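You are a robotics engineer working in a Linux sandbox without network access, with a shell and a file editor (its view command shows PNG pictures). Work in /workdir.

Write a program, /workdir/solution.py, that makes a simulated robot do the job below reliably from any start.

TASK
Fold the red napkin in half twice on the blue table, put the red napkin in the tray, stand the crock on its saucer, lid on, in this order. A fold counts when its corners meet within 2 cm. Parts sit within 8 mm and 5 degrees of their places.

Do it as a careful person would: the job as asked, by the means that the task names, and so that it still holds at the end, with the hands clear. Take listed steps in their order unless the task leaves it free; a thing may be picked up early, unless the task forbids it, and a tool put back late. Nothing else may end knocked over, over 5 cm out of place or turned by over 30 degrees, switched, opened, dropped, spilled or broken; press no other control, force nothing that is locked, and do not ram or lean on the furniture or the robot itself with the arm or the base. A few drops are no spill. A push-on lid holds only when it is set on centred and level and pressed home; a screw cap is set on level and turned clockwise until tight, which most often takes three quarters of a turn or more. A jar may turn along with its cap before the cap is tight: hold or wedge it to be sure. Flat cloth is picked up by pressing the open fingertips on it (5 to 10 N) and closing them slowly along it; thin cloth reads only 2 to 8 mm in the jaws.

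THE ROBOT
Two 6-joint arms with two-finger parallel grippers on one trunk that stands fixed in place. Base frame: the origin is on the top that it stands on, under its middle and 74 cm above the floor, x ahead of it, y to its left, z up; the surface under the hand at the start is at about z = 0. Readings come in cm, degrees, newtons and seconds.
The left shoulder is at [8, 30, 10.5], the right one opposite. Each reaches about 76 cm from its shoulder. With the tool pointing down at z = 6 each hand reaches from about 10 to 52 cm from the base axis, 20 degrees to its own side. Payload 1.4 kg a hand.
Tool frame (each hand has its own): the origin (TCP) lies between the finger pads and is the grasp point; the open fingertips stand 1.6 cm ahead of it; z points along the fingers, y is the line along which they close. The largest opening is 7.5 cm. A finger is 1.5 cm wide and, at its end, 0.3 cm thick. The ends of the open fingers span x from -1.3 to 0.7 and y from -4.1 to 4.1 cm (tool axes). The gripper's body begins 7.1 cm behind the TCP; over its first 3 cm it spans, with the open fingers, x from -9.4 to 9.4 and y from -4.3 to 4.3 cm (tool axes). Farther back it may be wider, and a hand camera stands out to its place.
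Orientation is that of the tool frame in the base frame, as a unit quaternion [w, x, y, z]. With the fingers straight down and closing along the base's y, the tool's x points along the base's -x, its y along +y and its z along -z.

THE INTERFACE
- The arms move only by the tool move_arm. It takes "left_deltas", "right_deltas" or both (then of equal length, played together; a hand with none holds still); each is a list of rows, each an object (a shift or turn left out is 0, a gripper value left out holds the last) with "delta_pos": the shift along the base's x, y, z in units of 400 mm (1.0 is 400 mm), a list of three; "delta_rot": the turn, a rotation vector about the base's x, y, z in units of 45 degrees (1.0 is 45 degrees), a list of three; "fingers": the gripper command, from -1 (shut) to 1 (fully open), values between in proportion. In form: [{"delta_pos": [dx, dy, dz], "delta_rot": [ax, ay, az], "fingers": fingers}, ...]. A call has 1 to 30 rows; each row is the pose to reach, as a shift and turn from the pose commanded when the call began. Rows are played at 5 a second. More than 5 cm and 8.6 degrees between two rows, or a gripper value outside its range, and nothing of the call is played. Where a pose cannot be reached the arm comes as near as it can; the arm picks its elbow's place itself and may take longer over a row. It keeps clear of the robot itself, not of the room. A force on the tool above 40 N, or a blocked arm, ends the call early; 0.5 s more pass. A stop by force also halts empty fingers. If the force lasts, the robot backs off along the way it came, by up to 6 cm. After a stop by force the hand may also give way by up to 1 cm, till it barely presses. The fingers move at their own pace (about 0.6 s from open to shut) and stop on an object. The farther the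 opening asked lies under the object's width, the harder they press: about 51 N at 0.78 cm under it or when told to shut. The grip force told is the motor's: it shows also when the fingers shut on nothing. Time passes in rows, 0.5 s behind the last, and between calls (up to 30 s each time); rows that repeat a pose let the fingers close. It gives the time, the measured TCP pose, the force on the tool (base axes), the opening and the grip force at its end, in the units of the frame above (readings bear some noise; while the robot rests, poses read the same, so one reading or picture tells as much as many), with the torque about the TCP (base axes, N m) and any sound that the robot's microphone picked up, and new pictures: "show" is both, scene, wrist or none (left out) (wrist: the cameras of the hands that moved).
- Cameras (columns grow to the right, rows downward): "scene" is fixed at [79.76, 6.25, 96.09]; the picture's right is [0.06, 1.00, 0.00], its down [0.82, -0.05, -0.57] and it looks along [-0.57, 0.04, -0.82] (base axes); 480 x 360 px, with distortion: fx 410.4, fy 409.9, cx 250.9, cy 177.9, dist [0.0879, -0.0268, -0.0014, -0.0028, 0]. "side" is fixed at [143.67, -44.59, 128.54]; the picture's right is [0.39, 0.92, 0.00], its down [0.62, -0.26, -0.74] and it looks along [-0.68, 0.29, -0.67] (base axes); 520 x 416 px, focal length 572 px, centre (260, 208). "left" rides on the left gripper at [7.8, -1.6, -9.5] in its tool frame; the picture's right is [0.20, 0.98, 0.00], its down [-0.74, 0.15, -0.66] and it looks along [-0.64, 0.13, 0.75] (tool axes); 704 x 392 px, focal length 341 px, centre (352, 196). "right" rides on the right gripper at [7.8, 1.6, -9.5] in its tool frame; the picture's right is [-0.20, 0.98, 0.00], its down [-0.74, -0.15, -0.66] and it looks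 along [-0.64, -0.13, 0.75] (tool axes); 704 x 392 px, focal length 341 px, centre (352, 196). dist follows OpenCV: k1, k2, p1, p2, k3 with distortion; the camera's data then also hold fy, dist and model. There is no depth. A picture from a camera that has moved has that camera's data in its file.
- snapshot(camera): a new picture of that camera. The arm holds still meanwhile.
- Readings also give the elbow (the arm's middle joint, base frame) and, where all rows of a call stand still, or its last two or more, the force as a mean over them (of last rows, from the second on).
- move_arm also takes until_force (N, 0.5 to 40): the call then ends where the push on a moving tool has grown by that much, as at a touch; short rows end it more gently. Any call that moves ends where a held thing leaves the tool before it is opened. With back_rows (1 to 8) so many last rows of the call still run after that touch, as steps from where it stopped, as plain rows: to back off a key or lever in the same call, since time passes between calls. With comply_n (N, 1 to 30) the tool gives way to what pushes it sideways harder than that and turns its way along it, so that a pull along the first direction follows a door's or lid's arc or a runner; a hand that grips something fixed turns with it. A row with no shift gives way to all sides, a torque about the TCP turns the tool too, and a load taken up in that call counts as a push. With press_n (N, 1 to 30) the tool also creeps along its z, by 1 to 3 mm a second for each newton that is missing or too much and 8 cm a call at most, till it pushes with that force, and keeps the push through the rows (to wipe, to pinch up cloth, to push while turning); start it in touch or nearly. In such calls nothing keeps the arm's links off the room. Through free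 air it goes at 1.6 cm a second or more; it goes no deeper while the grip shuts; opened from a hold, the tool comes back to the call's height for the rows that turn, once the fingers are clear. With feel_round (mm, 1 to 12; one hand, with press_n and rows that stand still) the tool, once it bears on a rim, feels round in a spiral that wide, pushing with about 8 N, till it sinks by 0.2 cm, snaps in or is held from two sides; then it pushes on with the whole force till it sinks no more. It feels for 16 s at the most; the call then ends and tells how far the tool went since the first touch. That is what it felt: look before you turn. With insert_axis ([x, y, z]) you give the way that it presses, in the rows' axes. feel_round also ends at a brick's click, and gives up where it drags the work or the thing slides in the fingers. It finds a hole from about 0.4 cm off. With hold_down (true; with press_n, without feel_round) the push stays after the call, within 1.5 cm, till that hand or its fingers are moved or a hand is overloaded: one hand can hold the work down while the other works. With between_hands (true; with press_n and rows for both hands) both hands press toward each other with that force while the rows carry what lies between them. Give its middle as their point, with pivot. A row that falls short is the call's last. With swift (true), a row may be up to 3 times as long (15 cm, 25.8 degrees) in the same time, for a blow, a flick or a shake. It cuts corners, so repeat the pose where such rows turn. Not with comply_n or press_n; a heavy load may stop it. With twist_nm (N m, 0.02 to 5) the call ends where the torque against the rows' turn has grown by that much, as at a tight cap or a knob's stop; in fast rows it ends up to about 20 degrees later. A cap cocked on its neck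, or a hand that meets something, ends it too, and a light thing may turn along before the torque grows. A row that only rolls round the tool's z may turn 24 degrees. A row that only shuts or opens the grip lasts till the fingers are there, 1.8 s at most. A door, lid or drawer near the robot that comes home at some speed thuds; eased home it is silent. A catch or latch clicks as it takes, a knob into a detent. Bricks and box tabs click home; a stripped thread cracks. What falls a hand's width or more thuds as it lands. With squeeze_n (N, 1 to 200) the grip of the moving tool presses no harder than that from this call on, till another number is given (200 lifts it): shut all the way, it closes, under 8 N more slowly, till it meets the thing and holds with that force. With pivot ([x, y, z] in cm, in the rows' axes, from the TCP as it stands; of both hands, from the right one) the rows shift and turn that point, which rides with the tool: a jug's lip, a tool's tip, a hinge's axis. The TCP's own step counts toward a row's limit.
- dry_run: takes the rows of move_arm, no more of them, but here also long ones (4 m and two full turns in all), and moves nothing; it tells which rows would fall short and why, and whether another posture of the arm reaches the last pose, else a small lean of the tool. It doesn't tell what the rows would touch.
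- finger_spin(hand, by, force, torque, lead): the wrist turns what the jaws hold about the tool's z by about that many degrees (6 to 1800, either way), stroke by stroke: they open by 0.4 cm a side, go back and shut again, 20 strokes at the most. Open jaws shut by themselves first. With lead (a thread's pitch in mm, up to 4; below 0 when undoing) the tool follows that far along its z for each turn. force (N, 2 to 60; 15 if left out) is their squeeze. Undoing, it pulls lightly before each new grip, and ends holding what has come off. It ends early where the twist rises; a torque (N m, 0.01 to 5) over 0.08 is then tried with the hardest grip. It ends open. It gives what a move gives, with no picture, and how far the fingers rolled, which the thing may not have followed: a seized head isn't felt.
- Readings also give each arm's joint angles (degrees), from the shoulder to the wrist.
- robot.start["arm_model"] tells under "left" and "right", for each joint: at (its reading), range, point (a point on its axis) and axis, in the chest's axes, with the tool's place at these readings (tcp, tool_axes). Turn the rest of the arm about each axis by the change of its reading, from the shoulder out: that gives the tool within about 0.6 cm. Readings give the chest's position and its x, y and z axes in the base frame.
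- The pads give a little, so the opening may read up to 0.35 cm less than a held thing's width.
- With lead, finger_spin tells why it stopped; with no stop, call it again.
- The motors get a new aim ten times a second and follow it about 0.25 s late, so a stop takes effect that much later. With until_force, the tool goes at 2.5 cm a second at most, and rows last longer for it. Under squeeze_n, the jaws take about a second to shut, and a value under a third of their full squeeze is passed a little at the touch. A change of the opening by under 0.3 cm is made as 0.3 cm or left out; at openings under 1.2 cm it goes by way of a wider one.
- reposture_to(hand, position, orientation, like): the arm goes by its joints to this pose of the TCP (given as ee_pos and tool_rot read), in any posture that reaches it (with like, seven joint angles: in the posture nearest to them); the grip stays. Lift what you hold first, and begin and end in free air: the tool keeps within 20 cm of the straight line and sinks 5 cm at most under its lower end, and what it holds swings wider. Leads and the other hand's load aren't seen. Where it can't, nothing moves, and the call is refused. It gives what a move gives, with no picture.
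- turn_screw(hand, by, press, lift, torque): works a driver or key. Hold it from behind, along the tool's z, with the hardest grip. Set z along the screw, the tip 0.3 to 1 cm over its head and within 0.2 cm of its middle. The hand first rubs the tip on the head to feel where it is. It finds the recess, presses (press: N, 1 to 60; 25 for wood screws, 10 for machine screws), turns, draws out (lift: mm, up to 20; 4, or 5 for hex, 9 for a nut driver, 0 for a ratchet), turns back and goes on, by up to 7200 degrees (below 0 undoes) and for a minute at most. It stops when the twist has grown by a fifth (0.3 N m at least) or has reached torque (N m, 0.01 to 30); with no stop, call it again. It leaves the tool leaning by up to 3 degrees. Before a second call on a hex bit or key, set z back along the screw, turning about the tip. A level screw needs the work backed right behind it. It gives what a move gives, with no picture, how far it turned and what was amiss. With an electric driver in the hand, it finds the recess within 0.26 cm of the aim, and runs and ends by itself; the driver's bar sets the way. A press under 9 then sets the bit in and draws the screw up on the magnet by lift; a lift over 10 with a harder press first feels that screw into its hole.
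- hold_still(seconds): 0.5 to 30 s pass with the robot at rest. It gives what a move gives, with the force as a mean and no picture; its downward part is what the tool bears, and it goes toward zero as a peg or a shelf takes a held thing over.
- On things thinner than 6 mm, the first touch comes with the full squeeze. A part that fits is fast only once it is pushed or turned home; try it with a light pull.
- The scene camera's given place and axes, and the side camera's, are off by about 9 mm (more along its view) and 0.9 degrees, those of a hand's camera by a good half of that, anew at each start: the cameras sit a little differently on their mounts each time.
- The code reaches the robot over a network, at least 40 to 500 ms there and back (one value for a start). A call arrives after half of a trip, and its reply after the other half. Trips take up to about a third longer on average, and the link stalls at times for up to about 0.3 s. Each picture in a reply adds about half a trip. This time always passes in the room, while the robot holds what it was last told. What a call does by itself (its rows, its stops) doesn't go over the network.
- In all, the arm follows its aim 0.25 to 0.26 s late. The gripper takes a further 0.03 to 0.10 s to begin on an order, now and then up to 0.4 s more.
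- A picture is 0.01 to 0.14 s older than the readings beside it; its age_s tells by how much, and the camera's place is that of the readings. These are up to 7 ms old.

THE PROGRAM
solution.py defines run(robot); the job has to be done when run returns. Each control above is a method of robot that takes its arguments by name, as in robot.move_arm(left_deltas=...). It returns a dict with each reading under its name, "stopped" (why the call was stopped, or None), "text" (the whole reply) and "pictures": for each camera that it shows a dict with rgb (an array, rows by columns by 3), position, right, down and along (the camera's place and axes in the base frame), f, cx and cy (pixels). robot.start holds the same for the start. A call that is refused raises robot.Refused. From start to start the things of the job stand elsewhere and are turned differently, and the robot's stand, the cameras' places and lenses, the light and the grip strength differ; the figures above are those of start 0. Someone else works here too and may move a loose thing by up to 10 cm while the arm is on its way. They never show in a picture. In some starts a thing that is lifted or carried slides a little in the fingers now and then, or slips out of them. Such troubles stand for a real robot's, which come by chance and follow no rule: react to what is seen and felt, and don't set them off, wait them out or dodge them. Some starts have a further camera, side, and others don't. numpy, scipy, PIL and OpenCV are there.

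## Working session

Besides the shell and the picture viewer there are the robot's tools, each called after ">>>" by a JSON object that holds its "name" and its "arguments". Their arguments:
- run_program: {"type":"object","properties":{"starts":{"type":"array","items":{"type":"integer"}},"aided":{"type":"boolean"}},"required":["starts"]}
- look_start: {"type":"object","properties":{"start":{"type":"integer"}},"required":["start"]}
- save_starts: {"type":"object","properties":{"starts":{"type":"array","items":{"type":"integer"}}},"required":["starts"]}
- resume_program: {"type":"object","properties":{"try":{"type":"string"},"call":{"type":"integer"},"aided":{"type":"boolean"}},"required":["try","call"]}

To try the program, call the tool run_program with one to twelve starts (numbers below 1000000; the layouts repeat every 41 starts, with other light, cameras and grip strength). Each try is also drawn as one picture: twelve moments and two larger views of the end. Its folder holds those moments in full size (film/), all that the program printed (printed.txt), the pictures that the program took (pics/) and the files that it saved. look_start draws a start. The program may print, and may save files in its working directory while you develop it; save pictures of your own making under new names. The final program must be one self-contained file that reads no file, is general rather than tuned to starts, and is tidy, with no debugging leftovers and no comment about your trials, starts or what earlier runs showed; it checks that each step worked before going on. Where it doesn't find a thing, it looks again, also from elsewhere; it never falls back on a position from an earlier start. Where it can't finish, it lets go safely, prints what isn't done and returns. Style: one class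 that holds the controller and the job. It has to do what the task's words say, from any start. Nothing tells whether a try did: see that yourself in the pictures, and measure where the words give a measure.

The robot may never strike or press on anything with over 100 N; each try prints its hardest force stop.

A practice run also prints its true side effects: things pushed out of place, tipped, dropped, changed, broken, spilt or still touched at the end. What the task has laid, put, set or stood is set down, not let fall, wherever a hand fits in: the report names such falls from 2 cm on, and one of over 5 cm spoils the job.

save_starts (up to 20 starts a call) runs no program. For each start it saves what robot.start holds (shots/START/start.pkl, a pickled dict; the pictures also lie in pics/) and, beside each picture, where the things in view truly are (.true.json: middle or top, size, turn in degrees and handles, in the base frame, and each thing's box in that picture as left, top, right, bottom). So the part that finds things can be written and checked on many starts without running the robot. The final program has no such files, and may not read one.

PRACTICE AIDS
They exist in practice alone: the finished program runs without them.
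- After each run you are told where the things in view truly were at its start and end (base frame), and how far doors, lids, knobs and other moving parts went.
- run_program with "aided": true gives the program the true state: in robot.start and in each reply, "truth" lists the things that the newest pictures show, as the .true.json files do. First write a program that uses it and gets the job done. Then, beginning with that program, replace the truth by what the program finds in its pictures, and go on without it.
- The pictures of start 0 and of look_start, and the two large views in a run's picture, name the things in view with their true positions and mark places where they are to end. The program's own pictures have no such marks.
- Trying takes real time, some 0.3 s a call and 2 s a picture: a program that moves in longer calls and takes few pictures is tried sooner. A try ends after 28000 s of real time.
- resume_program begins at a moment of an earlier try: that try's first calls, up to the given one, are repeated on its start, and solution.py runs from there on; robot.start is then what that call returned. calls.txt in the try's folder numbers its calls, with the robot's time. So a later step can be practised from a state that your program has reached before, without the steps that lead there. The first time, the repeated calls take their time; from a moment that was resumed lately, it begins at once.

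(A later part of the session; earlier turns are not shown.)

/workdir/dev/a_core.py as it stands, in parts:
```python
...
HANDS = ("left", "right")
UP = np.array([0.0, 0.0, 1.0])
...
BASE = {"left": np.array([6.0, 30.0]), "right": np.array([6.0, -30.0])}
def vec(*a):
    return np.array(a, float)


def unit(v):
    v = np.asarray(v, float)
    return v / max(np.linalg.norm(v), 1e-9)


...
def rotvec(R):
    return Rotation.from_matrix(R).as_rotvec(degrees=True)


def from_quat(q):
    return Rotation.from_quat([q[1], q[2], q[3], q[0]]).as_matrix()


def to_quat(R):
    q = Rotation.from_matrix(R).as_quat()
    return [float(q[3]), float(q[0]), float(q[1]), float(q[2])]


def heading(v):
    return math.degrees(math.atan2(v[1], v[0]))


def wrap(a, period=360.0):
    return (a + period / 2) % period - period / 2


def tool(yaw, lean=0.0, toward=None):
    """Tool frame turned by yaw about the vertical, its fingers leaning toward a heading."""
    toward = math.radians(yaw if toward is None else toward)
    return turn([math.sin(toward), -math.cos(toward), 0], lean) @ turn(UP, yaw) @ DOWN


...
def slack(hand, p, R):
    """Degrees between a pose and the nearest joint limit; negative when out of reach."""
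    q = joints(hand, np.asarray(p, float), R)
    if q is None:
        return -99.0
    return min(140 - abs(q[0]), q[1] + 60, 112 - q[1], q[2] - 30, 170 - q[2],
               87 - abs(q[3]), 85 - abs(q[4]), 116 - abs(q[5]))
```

```bash
cd /workdir; cat > dev/b_exp.py <<'E'

CAM_AT = {"left": vec(7.83, -1.6, -9.5), "right": vec(7.83, 1.6, -9.5)}
CAM_AXES = {"left": np.array([[0.203, 0.979, 0.0], [-0.739, 0.153, -0.656], [-0.642, 0.133, 0.755]]),
            "right": np.array([[-0.203, 0.979, 0.0], [-0.739, -0.153, -0.656], [-0.642, -0.133, 0.755]])}
np.set_printoptions(precision=2, suppress=True, linewidth=200)

def view_pose(hand, target, dist, pixel=(352, 100), prefer=UP, zmin=14):
    ray = CAM_AXES[hand].T @ unit([(pixel[0] - 352) / 341, (pixel[1] - 196) / 341, 1])
    best = None
    rng = np.random.default_rng(0)
    Rs = Rotation.random(20000, random_state=1).as_matrix()
    d = Rs @ ray
    for i in np.argsort(d @ prefer)[:4000]:
        R = Rs[i]
        p = target - dist * d[i] - R @ CAM_AT[hand]
        if p[2] > zmin and R[2, 2] < -0.2 and slack(hand, p, R) > 3:
            return p, R


class Exp:
    def __init__(self, robot):
        self.robot = robot
        self.last = robot.start
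        self.truth = {}
        self.note(robot.start)
        self.cmd = {h: self.pose(h) for h in HANDS}

    def note(self, r):
        if "left_ee_pos" in r:
            self.last = r
        for t in r.get("truth") or []:
            self.truth[t["name"]] = t
        return r

    def pose(self, h):
        return vec(*self.last[h + "_ee_pos"]), from_quat(self.last[h + "_tool_rot"])

    def jump(self, h, p, R):
        self.note(self.robot.reposture_to(hand=h, position=[float(a) for a in p], orientation=to_quat(R)))
        self.cmd[h] = (np.array(p, float), R)

    def play(self, paths, **kw):
        """paths: hand -> list of (p, R, fingers)"""
        n = max(len(v) for v in paths.values())
        for k in range(0, n, 30):
            args = {}
            for h, path in paths.items():
                path = path + [path[-1]] * (n - len(path))
                p0, R0 = self.cmd[h]
                rows = []
                for p, R, f in path[k:k + 30]:
                    row = {"delta_pos": [float(a) for a in (p - p0) / 40], "delta_rot": [float(a) for a in rotvec(R @ R0.T) / 45]}
                    if f is not None:
                        row["fingers"] = float(f)
                    rows.append(row)
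                args[h + "_deltas"] = rows
                self.cmd[h] = path[k:k + 30][-1][:2]
            r = self.note(self.robot.move_arm(**args, **kw))
            extra = [l for l in r["text"].split("\n") if not l.startswith(("left_", "right_", "time", "chest", "left joints", "right joints"))]
            if extra:
                print("   !", extra)
            if r["stopped"]:
                for h in paths:
                    self.cmd[h] = self.pose(h)
                break
        return r

    def line(self, a, b, step=4.0, f=None, n=1):
        (p0, R0), (p1, R1) = a, b
        rv = rotvec(R1 @ R0.T)
        n = max(n, math.ceil(np.linalg.norm(p1 - p0) / step), math.ceil(np.linalg.norm(rv) / 8))
        return [(p0 + (p1 - p0) * i / n, Rotation.from_rotvec(rv * i / n, degrees=True).as_matrix() @ R0, f) for i in range(1, n + 1)]

    def go(self, h, p, R=None, step=4.0, f=None, n=1, **kw):
        R = self.cmd[h][1] if R is None else R
        return self.play({h: self.line(self.cmd[h], (np.array(p, float), R), step, f, n)}, **kw)

    def grip(self, h, f, n=1, f0=None, **kw):
        p, R = self.cmd[h]
        fs = [f] * n if f0 is None else np.linspace(f0, f, n + 1)[1:]
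        return self.play({h: [(p, R, a) for a in fs]}, **kw)

    def snap(self, cam):
        return self.note(self.robot.snapshot(camera=cam))["pictures"][cam]

    def say(self, h, tag=""):
        p, R = self.pose(h)
        print(f"{self.last['time']:.1f} {tag} {h} at {p} err {p - self.cmd[h][0]} rot {rotvec(R @ self.cmd[h][1].T)} F {self.last[h + '_force']} w {self.last[h + '_width']} g {self.last[h + '_gripper_force']}")

    def nap(self):
        t = self.truth["red napkin"]
        print("   nap", t["centre"], t["own_corners"], t["lies_open"], t["top_z"])
        return np.array(t["own_corners"])
E
cat > dev/x1.py <<'E'

def run(robot):
    e = Exp(robot)
    T = e.truth
    for name, d in (("saucer", 25), ("soup crock", 25), ("crock lid", 22)):
        p, R = view_pose("right", vec(*T[name]["centre"]), d)
        e.jump("right", p, R); e.say("right", name); e.snap("right")
    e.grip("right", -1); e.snap("right")
    e.jump("right", vec(35, -35, 25), tool(0, 40))
    c = vec(*T["red napkin"]["centre"])
    p, R = view_pose("left", c, 28)
    e.jump("left", p, R); e.say("left"); e.snap("left")
    k = e.nap()[2]
    g = k[:2] + unit(c[:2] - k[:2]) * 2
    R = tool(-30)
    e.jump("left", vec(*g, 12), R); e.say("left"); e.snap("left")
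    for z in (4, 2.5, 2, 1.5, 1, 0.5):
        e.go("left", vec(*g, z), step=2); e.say("left", z)
    e.snap("left")
    e.grip("left", -1, 8, 1); e.say("left"); e.snap("left")
    e.go("left", vec(*g, 12), step=2); e.say("left"); e.snap("left")
    e.go("left", vec(35, 12, 48), tool(-30, 88), step=3); e.say("left"); 
    e.note(robot.hold_still(seconds=1.5))
    e.snap("scene"); e.snap("side"); e.snap("left"); e.nap()
    p, R = view_pose("right", vec(35, 12, 25), 45, prefer=vec(0, -1, 0.0), pixel=(352, 120))
    e.jump("right", p, R); e.say("right"); e.snap("right"); e.nap()
E
cat dev/a_core.py dev/b_exp.py dev/x1.py > solution.py
```

```text
(no output)
```

>>> {"name": "run_program", "arguments": {"starts": [0], "aided": true}}

```text
start 0: the program crashed; ended at 5 s after 4 calls; force stops 0; side effects: none; picture: runs/004_start0/film.png
truly, at the start (base frame, cm): red napkin middle [37.9, 9.1, 2.0], its own corners [[44.2, 6.7, 0.1], [40.2, 15.4, 0.1], [29.0, 13.9, 0.2], [40.5, 4.3, 2.8]], 18% lying open; blue table top [19.5, 10.0, 0.0], turned 90.0 degrees; tray tray top [38.0, 45.0, 0.6], turned 90.0 degrees; saucer middle [38.6, -16.1, 0.8], turned 8.0 degrees; soup crock middle [27.6, -35.5, 3.3], turned 54.0 degrees; crock lid middle [14.9, -9.9, 2.0], turned -35.0 degrees; tray middle [38.0, 45.0, 1.1], turned 90.0 degrees
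truly, at the end (base frame, cm): red napkin middle [37.9, 9.1, 2.0], its own corners [[44.2, 6.7, 0.1], [40.2, 15.4, 0.1], [29.0, 13.9, 0.2], [40.5, 4.3, 2.8]], 18% lying open; blue table top [19.5, 10.0, 0.0], turned 90.0 degrees; tray tray top [38.0, 45.0, 0.6], turned 90.0 degrees; saucer middle [38.6, -16.1, 0.8], turned 8.0 degrees; soup crock middle [27.6, -35.5, 3.3], turned 54.0 degrees; crock lid middle [14.9, -9.9, 2.0], turned -35.0 degrees; tray middle [38.0, 45.0, 1.1], turned 90.0 degrees
1.6 saucer right at [ 37.11 -14.6   13.73] err [-0.    0.09 -0.29] rot [ 0.02  1.13 -0.61] F [2.1, 1.6, 0.1] w 7.5 g 0.1
4.1 soup crock right at [ 25.42 -37.    16.52] err [ 0.17 -0.28  0.1 ] rot [-1.31 -0.19  0.61] F [0.2, -0.5, 0.2] w 7.5 g 0.2
Traceback (most recent call last):
  File "solution.py", line 192, in run
    p, R = view_pose("right", vec(*T[name]["centre"]), d)
    ^^^^
TypeError: cannot unpack non-iterable NoneType object
```

```bash
cd /workdir; sed -i 's/("crock lid", 22)/("crock lid", 25)/' dev/x1.py; sed -i 's/zmin=14/zmin=12/; s/\[:4000\]/[:9000]/' dev/b_exp.py
cat > tmp/t.py <<'E'
exec(open('dev/a_core.py').read());exec(open('dev/b_exp.py').read())
print(view_pose('right',vec(14.9,-9.9,2),25))
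print(view_pose('left',vec(37.9,9.1,2),28))
print(view_pose("right", vec(35, 12, 25), 45, prefer=vec(0, -1, 0.0), pixel=(352, 120)))
print(slack('left',vec(35, 12, 48), tool(-30, 88)), slack('right',vec(35, -35, 25), tool(0, 40)))
E
python3 tmp/t.py; cat dev/a_core.py dev/b_exp.py dev/x1.py > solution.py
```

```text
(array([ 12.55, -11.12,  15.12]), array([[ 0.78,  0.52,  0.36],
       [ 0.5 , -0.85,  0.16],
       [ 0.38,  0.06, -0.92]]))
(array([37.2 , 12.14, 18.01]), array([[-0.17, -0.98,  0.05],
       [-0.9 ,  0.14, -0.42],
       [ 0.4 , -0.12, -0.91]]))
(array([ 30.72, -20.66,  25.28]), array([[ 0.7 , -0.59,  0.39],
       [-0.5 , -0.01,  0.87],
       [-0.51, -0.8 , -0.31]]))
39.29149857543867 25.55000761858362
```

>>> {"name": "run_program", "arguments": {"starts": [0], "aided": true}}

```text
start 0: the program ran to its end; ended at 37 s after 31 calls; force stops 0; side effects: tray napkin is still touched; picture: runs/005_start0/film.png
truly, at the start (base frame, cm): red napkin middle [37.9, 9.1, 2.0], its own corners [[44.2, 6.7, 0.1], [40.2, 15.4, 0.1], [29.0, 13.9, 0.2], [40.5, 4.3, 2.8]], 18% lying open; blue table top [19.5, 10.0, 0.0], turned 90.0 degrees; tray tray top [38.0, 45.0, 0.6], turned 90.0 degrees; saucer middle [38.6, -16.1, 0.8], turned 8.0 degrees; soup crock middle [27.6, -35.5, 3.3], turned 54.0 degrees; crock lid middle [14.9, -9.9, 2.0], turned -35.0 degrees; tray middle [38.0, 45.0, 1.1], turned 90.0 degrees
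truly, at the end (base frame, cm): red napkin middle [36.8, 9.8, 41.4], its own corners [[36.1, 6.6, 24.7], [35.1, 13.0, 27.6], [34.2, 11.2, 46.5], [39.6, 9.9, 48.6]], 9% lying open; blue table top [19.5, 10.0, 0.0], turned 90.0 degrees; tray tray top [38.0, 45.0, 0.6], turned 90.0 degrees; saucer middle [38.6, -16.1, 0.8], turned 8.0 degrees; soup crock middle [27.6, -35.5, 3.3], turned 54.0 degrees; crock lid middle [14.9, -9.9, 2.0], turned -35.0 degrees
1.5 saucer right at [ 37.26 -19.29  13.48] err [ 0.02  0.02 -0.24] rot [-0.69  0.57  0.4 ] F [6.7, -1.3, 2.1] w 7.5 g 0.1
3.4 soup crock right at [ 25.58 -36.9   16.69] err [ 0.33 -0.18  0.27] rot [-0.63 -0.97  0.73] F [3.1, -1.9, 3.4] w 7.5 g 0.2
6.6 crock lid right at [ 12.45 -10.77  15.18] err [-0.1   0.35  0.06] rot [ 0.91  0.58 -0.59] F [0.4, 3.3, 1.5] w 7.5 g 0.1
12.7  left at [37.4  12.4  17.77] err [ 0.2   0.26 -0.24] rot [ 0.7   0.24 -0.18] F [4.5, 0.8, 1.4] w 7.5 g 0.1
   nap [37.9, 9.1, 2.0] [[44.2, 6.7, 0.1], [40.2, 15.4, 0.1], [29.0, 13.9, 0.2], [40.5, 4.3, 2.8]] 0.18 6.9
14.6  left at [30.61 12.92 12.  ] err [-0.15 -0.03  0.  ] rot [-0.53 -0.21  0.45] F [-3.6, 4.5, -1.8] w 7.5 g 0.0
16.6 4 left at [30.64 12.75  4.63] err [-0.12 -0.2   0.63] rot [-0.78 -0.26  0.45] F [1.1, -0.6, 2.4] w 7.5 g 0.1
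17.5 2.5 left at [30.63 12.78  3.1 ] err [-0.13 -0.17  0.6 ] rot [-0.53 -0.21  0.45] F [-1.5, -0.5, 2.0] w 7.5 g 0.0
18.5 2 left at [30.74 12.72  2.58] err [-0.02 -0.23  0.58] rot [-0.53 -0.21  0.45] F [0.2, 0.1, 3.3] w 7.5 g 0.1
19.4 1.5 left at [30.71 12.72  2.12] err [-0.05 -0.23  0.62] rot [-0.64 -0.18  0.45] F [0.8, -1.1, 1.4] w 7.5 g 0.1
20.4 1 left at [30.73 12.66  1.82] err [-0.03 -0.29  0.82] rot [-0.67 -0.29  0.45] F [1.1, -0.5, 5.2] w 7.5 g 0.0
21.4 0.5 left at [30.71 12.62  1.8 ] err [-0.05 -0.33  1.3 ] rot [-0.67 -0.29  0.34] F [2.5, -2.5, 8.5] w 7.5 g 0.1
24.8  left at [31.04 13.04  1.72] err [0.28 0.09 1.22] rot [ 0.09 -0.97 -0.02] F [2.3, -1.1, 8.6] w 0.28 g 48.4
27.1  left at [30.79 13.33 11.31] err [ 0.03  0.38 -0.69] rot [ 1.12  0.65 -0.02] F [-1.0, 1.9, -3.1] w 0.28 g 48.5
31.1  left at [35.27 11.76 47.1 ] err [ 0.27 -0.24 -0.9 ] rot [ 0.49  1.64 -0.09] F [-0.7, 2.2, -5.4] w 0.28 g 47.3
   nap [36.8, 9.8, 41.4] [[36.0, 6.5, 24.7], [35.0, 12.9, 27.5], [34.2, 11.2, 46.5], [39.6, 9.9, 48.5]] 0.09 53.6
36.2  right at [ 30.8  -20.83  25.34] err [ 0.08 -0.17  0.06] rot [-0.36  0.66 -0.75] F [2.1, -4.6, 4.5] w 0.0 g 39.2
   nap [36.8, 9.8, 41.4] [[36.1, 6.6, 24.7], [35.1, 13.0, 27.5], [34.2, 11.2, 46.5], [39.6, 9.9, 48.6]] 0.09 53.6
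```

```bash
cd /workdir; cat > tmp/mont.py <<'E'
import sys,cv2,numpy as np,glob,os
# usage: mont.py out cols scale files...
out,cols,sc=sys.argv[1],int(sys.argv[2]),float(sys.argv[3])
fs=sys.argv[4:]
ims=[cv2.imread(f) for f in fs]
ims=[cv2.resize(i,None,fx=sc,fy=sc,interpolation=cv2.INTER_AREA if sc<1 else cv2.INTER_CUBIC) for i in ims]
H=max(i.shape[0] for i in ims);W=max(i.shape[1] for i in ims)
rows=(len(ims)+cols-1)//cols
M=np.zeros((rows*H,cols*W,3),np.uint8)
for k,(i,f) in enumerate(zip(ims,fs)):
    cv2.putText(i,os.path.basename(f)[:-4],(3,14),0,0.5,(0,255,255),1)
    M[k//cols*H:k//cols*H+i.shape[0],k%cols*W:k%cols*W+i.shape[1]]=i
cv2.imwrite(out,M)
E
ls runs/005_start0/pics/*.png | tail -n +5 | tr '\n' ' '; python3 tmp/mont.py tmp/m.png 3 0.85 $(ls runs/005_start0/pics/*.png | tail -n +5)
```

```text
runs/005_start0/pics/002_right.png runs/005_start0/pics/004_right.png runs/005_start0/pics/007_right.png runs/005_start0/pics/009_right.png runs/005_start0/pics/013_left.png runs/005_start0/pics/015_left.png runs/005_start0/pics/023_left.png runs/005_start0/pics/026_left.png runs/005_start0/pics/028_left.png runs/005_start0/pics/032_scene.png runs/005_start0/pics/033_side.png runs/005_start0/pics/034_left.png runs/005_start0/pics/036_right.png 
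```

View /workdir/tmp/m.png

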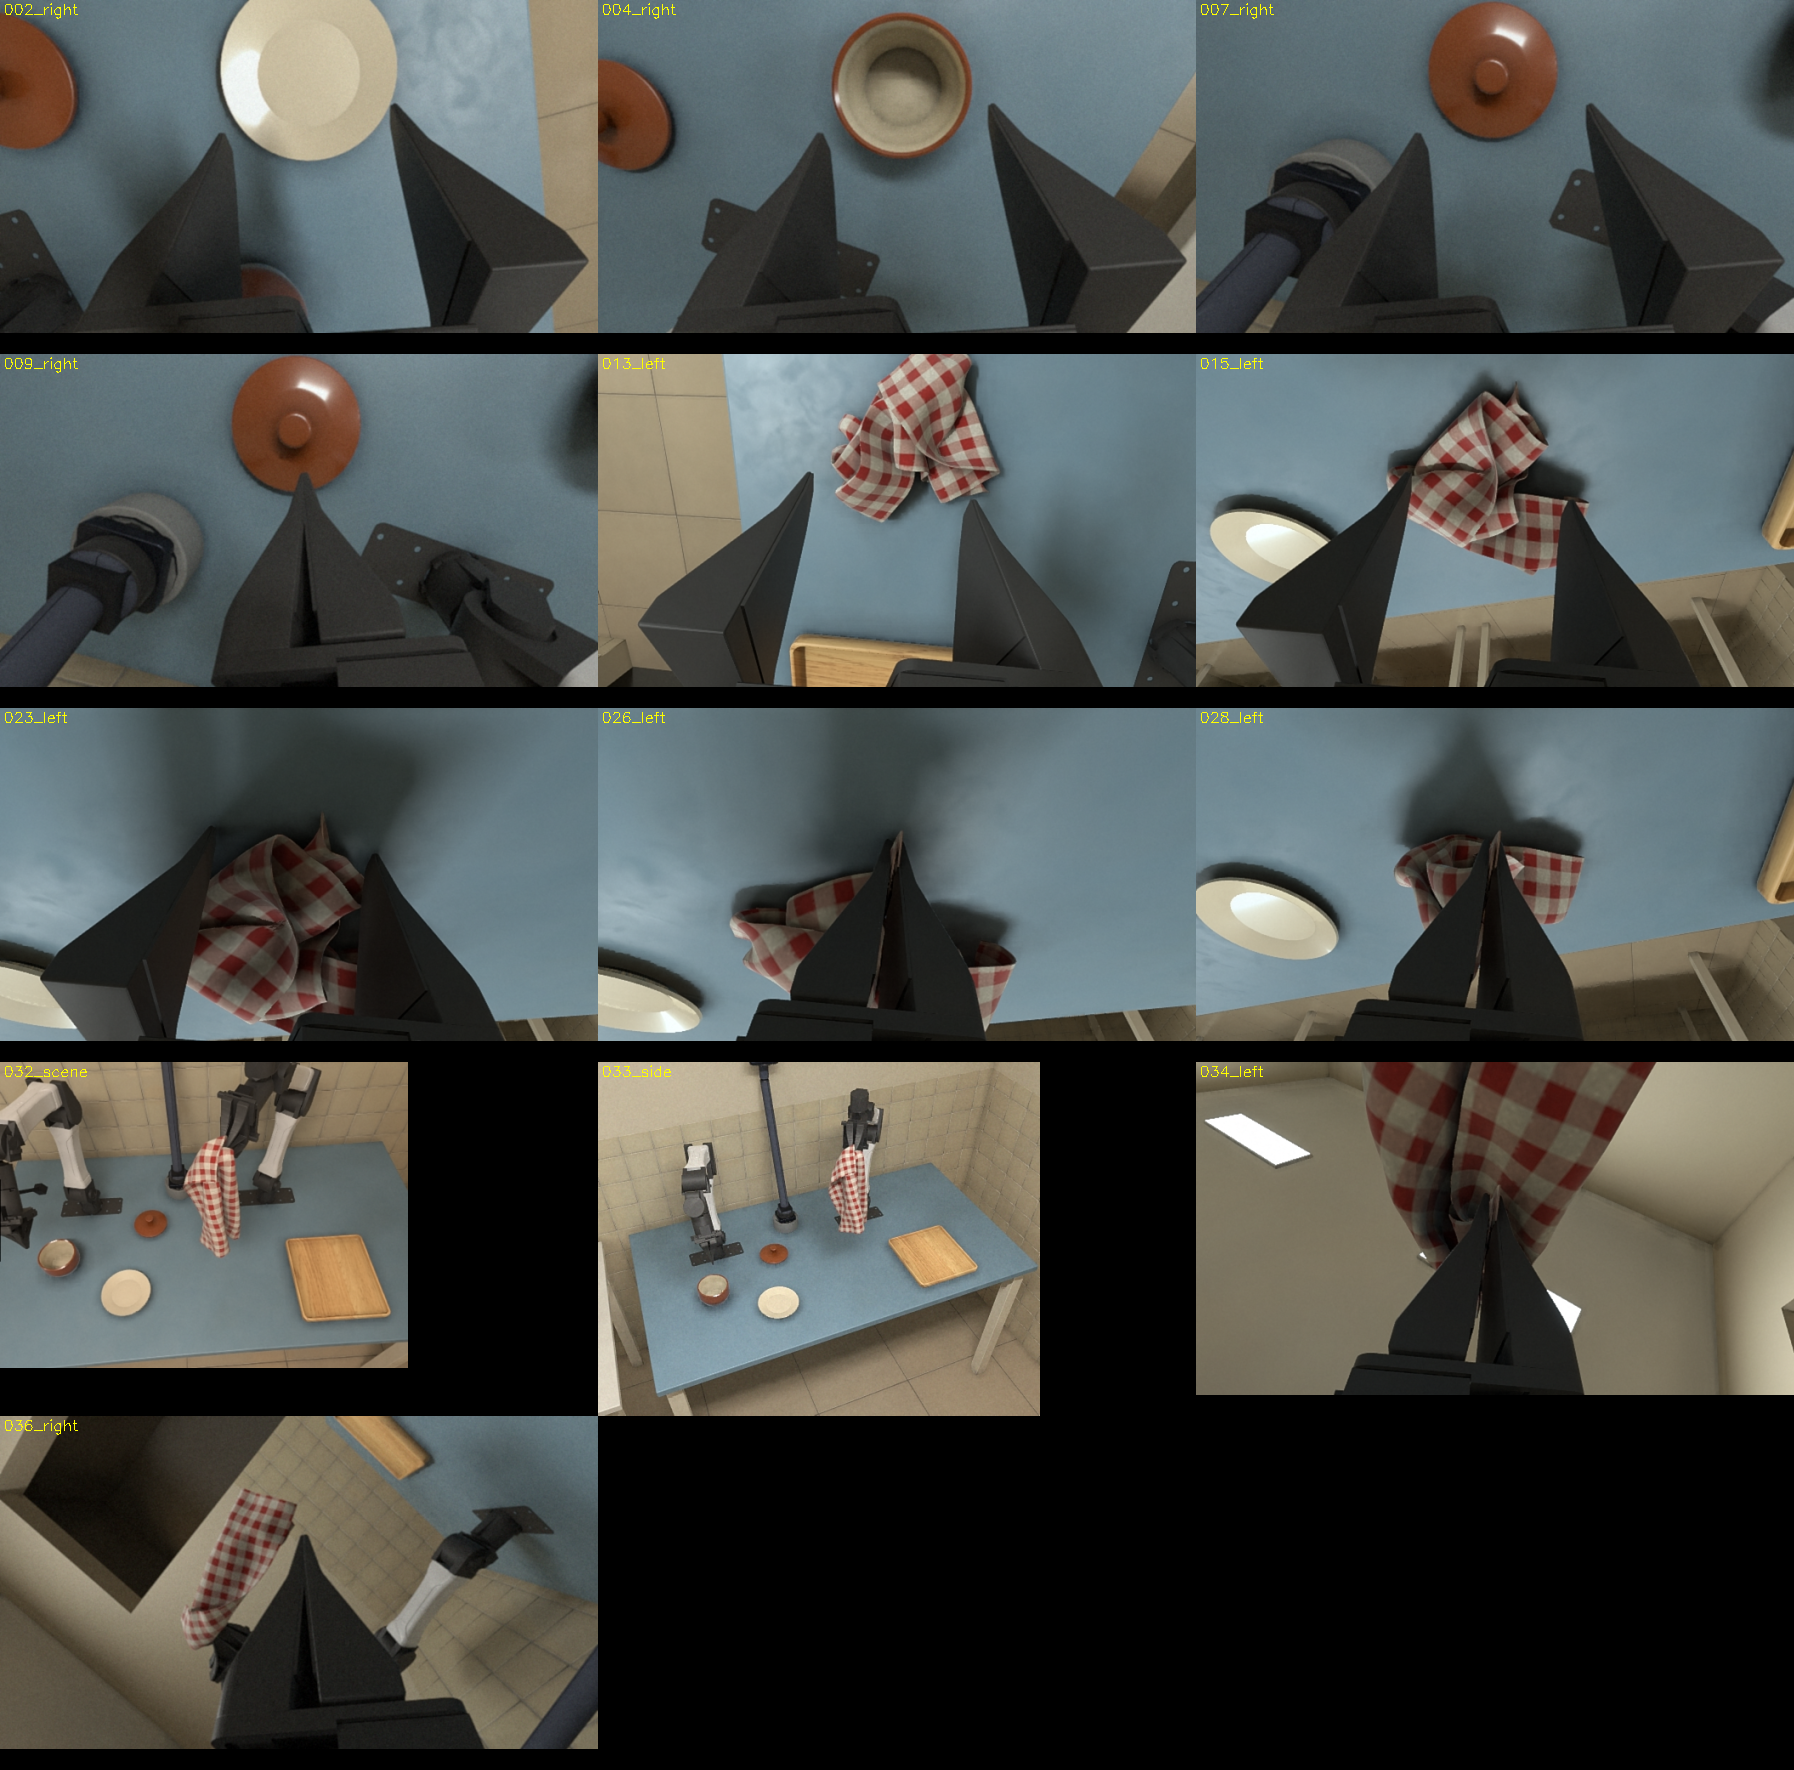

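```bash
cd /workdir; python3 -c "
import cv2,numpy as np
a=cv2.imread('runs/005_start0/pics/013_left.png')[0:230,250:500]
b=cv2.imread('runs/005_start0/pics/015_left.png')[20:270,210:480]
c=cv2.imread('runs/005_start0/pics/036_right.png')[60:300,170:400]
f=lambda i:cv2.resize(i,(620,600),interpolation=cv2.INTER_CUBIC)
cv2.imwrite('tmp/m.png',np.hstack([f(a),f(b),f(c)]))"
```

```text
(no output)
```

View /workdir/tmp/m.png

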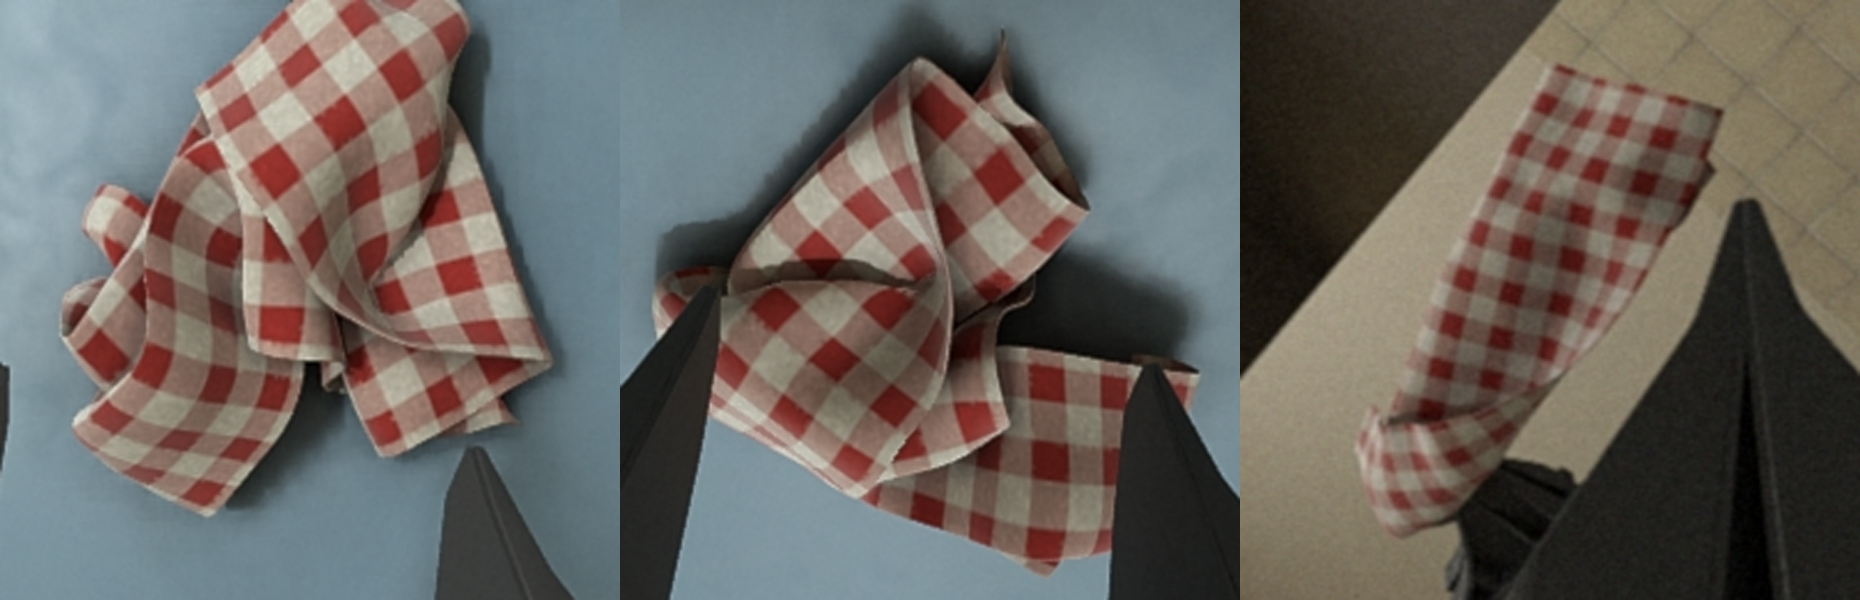

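```bash
cd /workdir; which gcc g++ cc clang rustc; python3 -m pip list 2>/dev/null | head -40; cat > dev/x2.py <<'E'

def corner(e):
    k = e.nap(); c = vec(*e.truth["red napkin"]["centre"])
    i = np.argmax(np.linalg.norm(k[:, :2] - c[:2], axis=1))
    return i, k[i], c

def pinch(e, h, g, yaw, f0=0.0):
    R = tool(yaw)
    e.go(h, vec(*g, 11), R, f=f0)
    e.go(h, vec(*g, 3), step=3)
    e.go(h, vec(*g, 0.5), step=1, n=3); e.say(h, "down")
    e.grip(h, -1, 5, f0); e.say(h, "shut")

def run(robot):
    import time
    t0 = time.time()
    e = Exp(robot)
    h = "left"
    tab = vec(*e.truth["tray"]["centre"]) - vec(18.5, 35, 0)
    e.jump("right", vec(20, -50, 25), tool(-50, 40))
    for it in range(2):
        i, k, c = corner(e)
        d = unit(c[:2] - k[:2])
        g = k[:2] + d * 1.0
        az = heading(g - BASE[h])
        yaw = az + wrap(heading(d) - az, 180)
        print("corner", i, k, "yaw", yaw)
        if it == 0:
            e.jump(h, vec(*g, 12), tool(yaw))
        pinch(e, h, g, yaw, -0.1)
        mid = vec(tab[0] + 22, tab[1] + 12, 48)
        az = heading(mid[:2] - BASE[h])
        e.go(h, vec(*g, 10), step=4)
        e.go(h, mid, tool(az, 80), step=4); e.say(h, "up")
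        e.note(robot.hold_still(seconds=1.0))
        e.snap("scene"); e.nap()
        a = vec(tab[0] + 26, tab[1] + 14, 38)
        b = vec(tab[0] + 1, tab[1] - 6, 3)
        e.go(h, a, tool(az, 65))
        az = heading(b[:2] - BASE[h])
        e.go(h, b, tool(az, 0), step=3); e.say(h, "laid")
        e.grip(h, 0.2, 2)
        e.go(h, b + vec(0, 0, 9))
        p, R = view_pose(h, (a + b) / 2 * vec(1, 1, 0), 38, pixel=(352, 120))
        e.jump(h, p, R); e.grip(h, 1); e.snap(h); e.nap()
        e.jump(h, vec(*b[:2], 12), tool(az))
    print("real", time.time() - t0, t0)
E
cat dev/a_core.py dev/b_exp.py dev/x2.py > solution.py
```

```text
which: no gcc in (/usr/local/sbin:/usr/local/bin:/usr/sbin:/usr/bin:/sbin:/bin)
which: no g++ in (/usr/local/sbin:/usr/local/bin:/usr/sbin:/usr/bin:/sbin:/bin)
which: no cc in (/usr/local/sbin:/usr/local/bin:/usr/sbin:/usr/bin:/sbin:/bin)
which: no clang in (/usr/local/sbin:/usr/local/bin:/usr/sbin:/usr/bin:/sbin:/bin)
which: no rustc in (/usr/local/sbin:/usr/local/bin:/usr/sbin:/usr/bin:/sbin:/bin)
```

>>> {"name": "run_program", "arguments": {"starts": [0,7,12,13], "aided": true}}

```text
start 0: the program ran to its end; ended at 63 s after 34 calls; force stops 0; side effects: none; picture: runs/006_start0/film.png
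truly, at the start (base frame, cm): red napkin middle [37.9, 9.1, 2.0], its own corners [[44.2, 6.7, 0.1], [40.2, 15.4, 0.1], [29.0, 13.9, 0.2], [40.5, 4.3, 2.8]], 18% lying open; blue table top [19.5, 10.0, 0.0], turned 90.0 degrees; tray tray top [38.0, 45.0, 0.6], turned 90.0 degrees; saucer middle [38.6, -16.1, 0.8], turned 8.0 degrees; soup crock middle [27.6, -35.5, 3.3], turned 54.0 degrees; crock lid middle [14.9, -9.9, 2.0], turned -35.0 degrees; tray middle [38.0, 45.0, 1.1], turned 90.0 degrees
truly, at the end (base frame, cm): red napkin middle [31.3, 9.8, 1.3], its own corners [[42.3, 9.1, 0.1], [40.4, 17.7, 0.1], [25.4, 10.4, 1.8], [30.8, -3.7, 0.1]], 27% lying open; blue table top [19.5, 10.0, 0.0], turned 90.0 degrees; tray tray top [38.0, 45.0, 0.6], turned 90.0 degrees; saucer middle [38.6, -16.1, 0.8], turned 8.0 degrees; soup crock middle [27.6, -35.5, 3.3], turned 54.0 degrees; crock lid middle [14.9, -9.9, 2.0], turned -35.0 degrees
   nap [37.9, 9.1, 2.0] [[44.2, 6.7, 0.1], [40.2, 15.4, 0.1], [29.0, 13.9, 0.2], [40.5, 4.3, 2.8]] 0.18 6.9
corner 2 [29.  13.9  0.2] yaw -28.3391320358959
7.2 down left at [29.84 13.22  1.83] err [-0.04 -0.21  1.33] rot [-0.86 -0.14  0.1 ] F [-0.4, -0.7, 8.4] w 3.35 g 0.1
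9.6 shut left at [29.97 13.33  1.82] err [ 0.09 -0.1   1.32] rot [-0.36 -0.5   0.1 ] F [0.1, -1.1, 8.3] w 0.17 g 36.0
14.0 up left at [41.03 22.1  47.8 ] err [-0.47  0.1  -0.2 ] rot [0.25 0.91 0.38] F [2.0, -2.3, 4.9] w 0.17 g 36.3
   nap [42.6, 21.3, 37.4] [[45.6, 16.9, 22.2], [40.4, 23.4, 21.1], [37.8, 21.2, 42.3], [41.3, 26.5, 44.8]] 0.09 53.2
21.5 laid left at [20.62  4.63  3.02] err [0.12 0.63 0.02] rot [ 0.71 -0.15  0.18] F [-1.6, 7.2, -0.4] w 0.17 g 35.7
   nap [31.2, 9.9, 1.3] [[42.3, 9.1, 0.1], [40.4, 17.7, 0.1], [25.2, 10.4, 1.7], [29.1, -3.8, 0.1]] 0.27 4.5
   nap [31.2, 9.9, 1.3] [[42.3, 9.1, 0.1], [40.4, 17.7, 0.1], [25.2, 10.4, 1.7], [29.1, -3.8, 0.1]] 0.27 4.5
corner 3 [29.1 -3.8  0.1] yaw -98.71473287486114
34.7 down left at [29.05 -3.07  2.19] err [-0.2  -0.26  1.69] rot [-0.9  -0.01  0.28] F [1.7, -4.6, 8.8] w 3.35 g 0.5
42.1 shut left at [29.11 -3.02  2.14] err [-0.14 -0.21  1.64] rot [-0.83 -0.26  0.12] F [-0.4, -1.3, 6.6] w 0.0 g 35.4
47.1 up left at [41.32 21.97 47.42] err [-0.18 -0.03 -0.58] rot [ 0.77  0.54 -0.66] F [-3.6, -1.5, -10.8] w 0.0 g 35.6
   nap [31.2, 9.8, 1.3] [[42.3, 9.1, 0.1], [40.4, 17.7, 0.1], [25.2, 10.4, 1.7], [30.8, -3.7, 0.1]] 0.28 4.5
54.7 laid left at [20.57  4.68  3.09] err [0.07 0.68 0.09] rot [ 0.89 -0.52 -0.07] F [-1.5, 6.6, 0.3] w 0.0 g 35.8
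   nap [31.3, 9.8, 1.3] [[42.3, 9.1, 0.1], [40.4, 17.7, 0.1], [25.4, 10.4, 1.8], [30.8, -3.7, 0.1]] 0.27 4.5
real 221.689124584198 1798302273.314678

start 7: the program ran to its end; ended at 58 s after 34 calls; force stops 0; side effects: none; picture: runs/006_start7/film.png
truly, at the start (base frame, cm): red napkin middle [34.6, 15.0, 1.5], its own corners [[41.6, 14.3, 0.1], [35.3, 20.9, 0.1], [25.5, 19.4, 0.3], [29.6, -0.2, 0.3]], 27% lying open; blue table top [19.5, 10.0, 0.0], turned 90.0 degrees; tray tray top [38.0, 45.0, 0.6], turned 90.0 degrees; saucer middle [42.6, -7.2, 0.8], turned -45.0 degrees; soup crock middle [29.2, -28.7, 3.3], turned 82.0 degrees; crock lid middle [17.0, -13.8, 2.0], turned 163.0 degrees; tray middle [38.0, 45.0, 1.1], turned 90.0 degrees
truly, at the end (base frame, cm): red napkin middle [37.0, 13.2, 1.1], its own corners [[39.0, 22.0, 0.9], [44.6, 15.1, 0.1], [35.0, 24.4, 0.1], [19.7, 7.6, 1.5]], 38% lying open; blue table top [19.5, 10.0, 0.0], turned 90.0 degrees; tray tray top [38.0, 45.0, 0.6], turned 90.0 degrees; saucer middle [42.6, -7.2, 0.8], turned -45.0 degrees; soup crock middle [29.2, -28.7, 3.3], turned 82.0 degrees; crock lid middle [17.0, -13.8, 2.0], turned 163.0 degrees
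   nap [34.6, 15.0, 1.5] [[41.6, 14.3, 0.1], [35.3, 20.9, 0.1], [25.5, 19.4, 0.3], [29.6, -0.2, 0.3]] 0.27 4.7
corner 3 [29.6 -0.2  0.3] yaw -108.20848447058081
6.7 down left at [29.71  0.49  1.76] err [-0.2  -0.26  1.26] rot [-0.67 -0.06  0.07] F [0.5, -3.1, 6.8] w 3.33 g 0.0
13.3 shut left at [29.75  0.54  1.79] err [-0.16 -0.21  1.29] rot [-0.6  -0.15  0.23] F [1.7, -3.5, 5.8] w 0.0 g 34.5
18.1 up left at [41.39 21.83 47.6 ] err [-0.11 -0.17 -0.4 ] rot [ 0.47  0.74 -0.63] F [-1.1, -0.4, -2.4] w 0.0 g 34.7
   nap [34.5, 14.7, 1.4] [[41.6, 14.3, 0.1], [35.3, 20.9, 0.1], [24.4, 18.0, 0.9], [29.7, -1.0, 0.1]] 0.27 4.6
24.9 laid left at [20.76  4.32  3.29] err [0.26 0.32 0.29] rot [ 0.45 -0.13 -0.17] F [-2.1, 6.9, -1.4] w 0.0 g 34.5
   nap [34.5, 14.7, 1.4] [[41.6, 14.3, 0.1], [35.3, 20.9, 0.1], [24.4, 18.0, 0.9], [29.7, -1.0, 0.1]] 0.27 4.6
   nap [34.5, 14.7, 1.4] [[41.6, 14.3, 0.1], [35.3, 20.9, 0.1], [24.4, 18.0, 0.9], [29.7, -1.0, 0.1]] 0.27 4.6
corner 3 [29.7 -1.   0.1] yaw -107.00009445363878
36.7 down left at [29.9  -0.34  1.77] err [-0.09 -0.3   1.27] rot [-0.67 -0.06  0.17] F [1.9, -5.2, 8.0] w 3.42 g 0.1
38.8 shut left at [29.91 -0.28  1.74] err [-0.08 -0.24  1.24] rot [-0.62 -0.32  0.17] F [0.3, -5.0, 7.8] w 0.12 g 59.0
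43.7 up left at [40.87 21.71 47.52] err [-0.63 -0.29 -0.48] rot [ 0.87  1.01 -1.06] F [-5.0, 0.4, -9.2] w 0.09 g 59.0
   nap [42.4, 20.8, 24.3] [[45.1, 28.7, 17.3], [42.0, 16.1, 5.0], [40.5, 27.6, 18.9], [41.1, 21.5, 47.5]] 0.15 47.5
50.5 laid left at [20.6   4.63  3.18] err [0.1  0.63 0.18] rot [ 0.59 -0.35  0.28] F [-2.6, 7.7, -0.2] w 0.09 g 58.7
   nap [37.0, 13.2, 1.1] [[39.0, 22.0, 0.9], [44.6, 15.1, 0.1], [35.0, 24.4, 0.1], [19.7, 7.6, 1.5]] 0.38 4.6
real 173.06438207626343 1798302269.9024963

start 12: the program ran to its end; ended at 57 s after 34 calls; force stops 0; side effects: none; picture: runs/006_start12/film.png
truly, at the start (base frame, cm): red napkin middle [33.4, 10.5, 1.8], its own corners [[40.6, 9.9, 1.1], [34.2, 15.8, 0.1], [21.3, 10.3, 0.3], [37.0, 3.1, 0.1]], 19% lying open; blue table top [19.5, 5.0, 0.0], turned 90.0 degrees; tray tray top [38.0, 40.0, 0.6], turned 90.0 degrees; saucer middle [40.1, -10.7, 0.8], turned 102.0 degrees; soup crock middle [36.5, -37.1, 3.3], turned 27.0 degrees; crock lid middle [12.1, -10.9, 2.0], turned 58.0 degrees; tray middle [38.0, 40.0, 1.1], turned 90.0 degrees
truly, at the end (base frame, cm): red napkin middle [36.7, 12.2, 0.8], its own corners [[44.7, 16.1, 0.1], [47.0, 14.7, 0.4], [20.6, 4.2, 0.1], [40.0, 7.7, 0.1]], 39% lying open; blue table top [19.5, 5.0, 0.0], turned 90.0 degrees; tray tray top [38.0, 40.0, 0.6], turned 90.0 degrees; saucer middle [40.1, -10.7, 0.8], turned 102.0 degrees; soup crock middle [36.5, -37.1, 3.3], turned 27.0 degrees; crock lid middle [12.1, -10.9, 2.0], turned 58.0 degrees; tray middle [38.0, 40.0, 1.1], turned 90.0 degrees
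   nap [33.4, 10.5, 1.8] [[40.6, 9.9, 1.1], [34.2, 15.8, 0.1], [21.3, 10.3, 0.3], [37.0, 3.1, 0.1]] 0.19 7.1
corner 2 [21.3 10.3  0.3] yaw 0.9469514467734683
7.2 down left at [22.24 10.16  2.  ] err [-0.06 -0.16  1.5 ] rot [-0.69  0.11  0.08] F [1.7, -0.4, 12.3] w 3.35 g 0.1
10.1 shut left at [22.23  9.83  1.91] err [-0.07 -0.49  1.41] rot [-1.72  0.1  -0.03] F [-0.6, 0.5, 10.2] w 0.12 g 50.1
14.3 up left at [41.23 17.04 47.38] err [-0.27  0.04 -0.62] rot [0.26 1.07 0.33] F [-5.9, -0.2, -10.4] w 0.12 g 49.9
   nap [45.0, 16.1, 27.1] [[40.2, 14.9, 6.9], [44.1, 18.5, 18.3], [44.4, 17.7, 43.0], [48.8, 22.0, 23.3]] 0.1 47.2
21.7 laid left at [20.8  -0.85  3.09] err [0.3  0.15 0.09] rot [-0.49 -0.77  0.51] F [-4.8, 9.2, -1.4] w 0.12 g 50.0
   nap [36.7, 11.9, 0.8] [[44.7, 16.1, 0.1], [47.0, 14.7, 0.4], [22.3, 3.1, 0.1], [40.0, 7.7, 0.1]] 0.39 3.1
   nap [36.7, 11.9, 0.8] [[44.7, 16.1, 0.1], [47.0, 14.7, 0.4], [22.3, 3.1, 0.1], [40.0, 7.7, 0.1]] 0.39 3.1
corner 2 [22.3  3.1  0.1] yaw 31.429565614838523
35.3 down left at [23.11  3.38  2.31] err [-0.04 -0.24  1.81] rot [-0.94 -0.03 -0.47] F [2.1, -1.8, 11.5] w 3.39 g 0.1
37.4 shut left at [23.47  2.71  2.26] err [ 0.32 -0.91  1.76] rot [-2.62 -0.86 -0.33] F [1.9, -0.5, 9.9] w 0.0 g 39.6
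41.9 up left at [41.12 16.97 47.82] err [-0.38 -0.03 -0.18] rot [-0.03  0.56  0.  ] F [0.6, -2.8, 3.5] w 0.0 g 39.7
   nap [36.7, 12.2, 0.8] [[44.7, 16.1, 0.1], [47.0, 14.7, 0.4], [20.6, 4.2, 0.1], [40.0, 7.7, 0.1]] 0.39 3.2
49.3 laid left at [20.83 -0.88  3.12] err [0.33 0.12 0.12] rot [-0.75 -0.75 -0.  ] F [-3.4, 6.5, 0.1] w 0.0 g 40.3
   nap [36.7, 12.2, 0.8] [[44.7, 16.1, 0.1], [47.0, 14.7, 0.4], [20.6, 4.2, 0.1], [40.0, 7.7, 0.1]] 0.39 3.2
real 176.26455163955688 1798302264.992306

start 13: the program ran to its end; ended at 61 s after 34 calls; force stops 0; side effects: none; picture: runs/006_start13/film.png
truly, at the start (base frame, cm): red napkin middle [33.0, 18.3, 2.1], its own corners [[40.5, 15.8, 0.1], [35.8, 22.6, 0.1], [25.2, 24.5, 0.1], [34.9, 10.7, 0.1]], 19% lying open; blue table top [19.5, 15.0, 0.0], turned 90.0 degrees; tray tray top [38.0, 50.0, 0.6], turned 90.0 degrees; saucer middle [42.8, -11.9, 0.8], turned -134.0 degrees; soup crock middle [22.8, -19.0, 3.3], turned 174.0 degrees; crock lid middle [14.5, 5.0, 2.0], turned 46.0 degrees; tray middle [38.0, 50.0, 1.1], turned 90.0 degrees
truly, at the end (base frame, cm): red napkin middle [36.9, 16.8, 0.9], its own corners [[43.8, 25.7, 0.1], [36.2, 16.4, 0.1], [19.3, 10.0, 1.1], [39.3, 27.0, 0.9]], 32% lying open; blue table top [19.5, 15.0, 0.0], turned 90.0 degrees; tray tray top [38.0, 50.0, 0.6], turned 90.0 degrees; saucer middle [42.8, -11.9, 0.8], turned -134.0 degrees; soup crock middle [22.8, -19.0, 3.3], turned 174.0 degrees; crock lid middle [13.9, 5.1, 2.0], turned 41.0 degrees
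   nap [33.0, 18.3, 2.1] [[40.5, 15.8, 0.1], [35.8, 22.6, 0.1], [25.2, 24.5, 0.1], [34.9, 10.7, 0.1]] 0.19 5.7
corner 2 [25.2 24.5  0.1] yaw -38.480198248343015
6.8 down left at [26.04 23.73  1.62] err [ 0.06 -0.15  1.12] rot [-0.62 -0.39  0.31] F [1.4, -0.8, 10.9] w 3.34 g 0.0
10.4 shut left at [26.21 23.93  1.59] err [0.23 0.05 1.09] rot [-0.01 -0.72  0.05] F [-2.4, -0.3, 10.9] w 0.15 g 57.1
14.9 up left at [41.1  26.68 47.54] err [-0.4  -0.32 -0.46] rot [ 0.43  1.03 -0.98] F [1.8, -1.7, 5.7] w 0.15 g 57.1
   nap [42.6, 24.9, 32.1] [[41.3, 23.7, 11.8], [37.9, 28.9, 25.5], [40.1, 26.6, 47.7], [41.6, 26.3, 24.8]] 0.09 51.9
22.2 laid left at [20.98  9.35  3.21] err [0.48 0.35 0.21] rot [ 0.24 -0.77  0.35] F [1.6, 0.1, 2.0] w 0.15 g 56.3
   nap [37.0, 16.7, 0.9] [[43.8, 25.7, 0.1], [36.2, 16.4, 0.1], [18.5, 8.2, 1.3], [39.3, 27.0, 0.9]] 0.31 3.0
   nap [37.0, 16.7, 0.9] [[43.8, 25.7, 0.1], [36.2, 16.4, 0.1], [18.5, 8.2, 1.3], [39.3, 27.0, 0.9]] 0.31 3.0
corner 2 [18.5  8.2  1.3] yaw 24.67686317033705
34.9 down left at [19.63  8.69  2.37] err [0.22 0.07 1.87] rot [-0.73 -0.4   0.03] F [0.0, 1.9, 14.1] w 3.42 g 0.7
   ! ['stopped in row 3 (left hand): the held thing left the tool; the commanded pose is now the measured one']
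41.7 shut left at [19.39  9.25  1.59] err [0. 0. 0.] rot [0. 0. 0.] F [0.9, -0.5, -0.2] w 1.1 g 0.1
46.6 up left at [41.35 27.   47.54] err [-0.15  0.   -0.46] rot [-0.46  0.82  0.07] F [-4.0, -1.4, -10.2] w 1.41 g 0.0
   nap [36.9, 16.8, 0.9] [[43.8, 25.7, 0.1], [36.2, 16.4, 0.1], [19.1, 9.7, 1.2], [39.3, 26.9, 0.9]] 0.32 3.1
53.7 laid left at [20.89  9.09  3.45] err [0.39 0.09 0.45] rot [-0.11 -0.46 -0.16] F [-1.1, 3.4, 1.4] w 1.41 g 0.0
   nap [36.9, 16.8, 0.9] [[43.8, 25.7, 0.1], [36.2, 16.4, 0.1], [19.3, 10.0, 1.1], [39.3, 27.0, 0.9]] 0.32 3.1
real 223.77689170837402 1798302267.306677
```

```bash
cd /workdir; python3 tmp/mont.py tmp/m.png 4 0.68 $(for s in 0 7 12 13; do ls runs/006_start$s/pics/*.png | tail -n +5; done)
```

```text
(no output)
```

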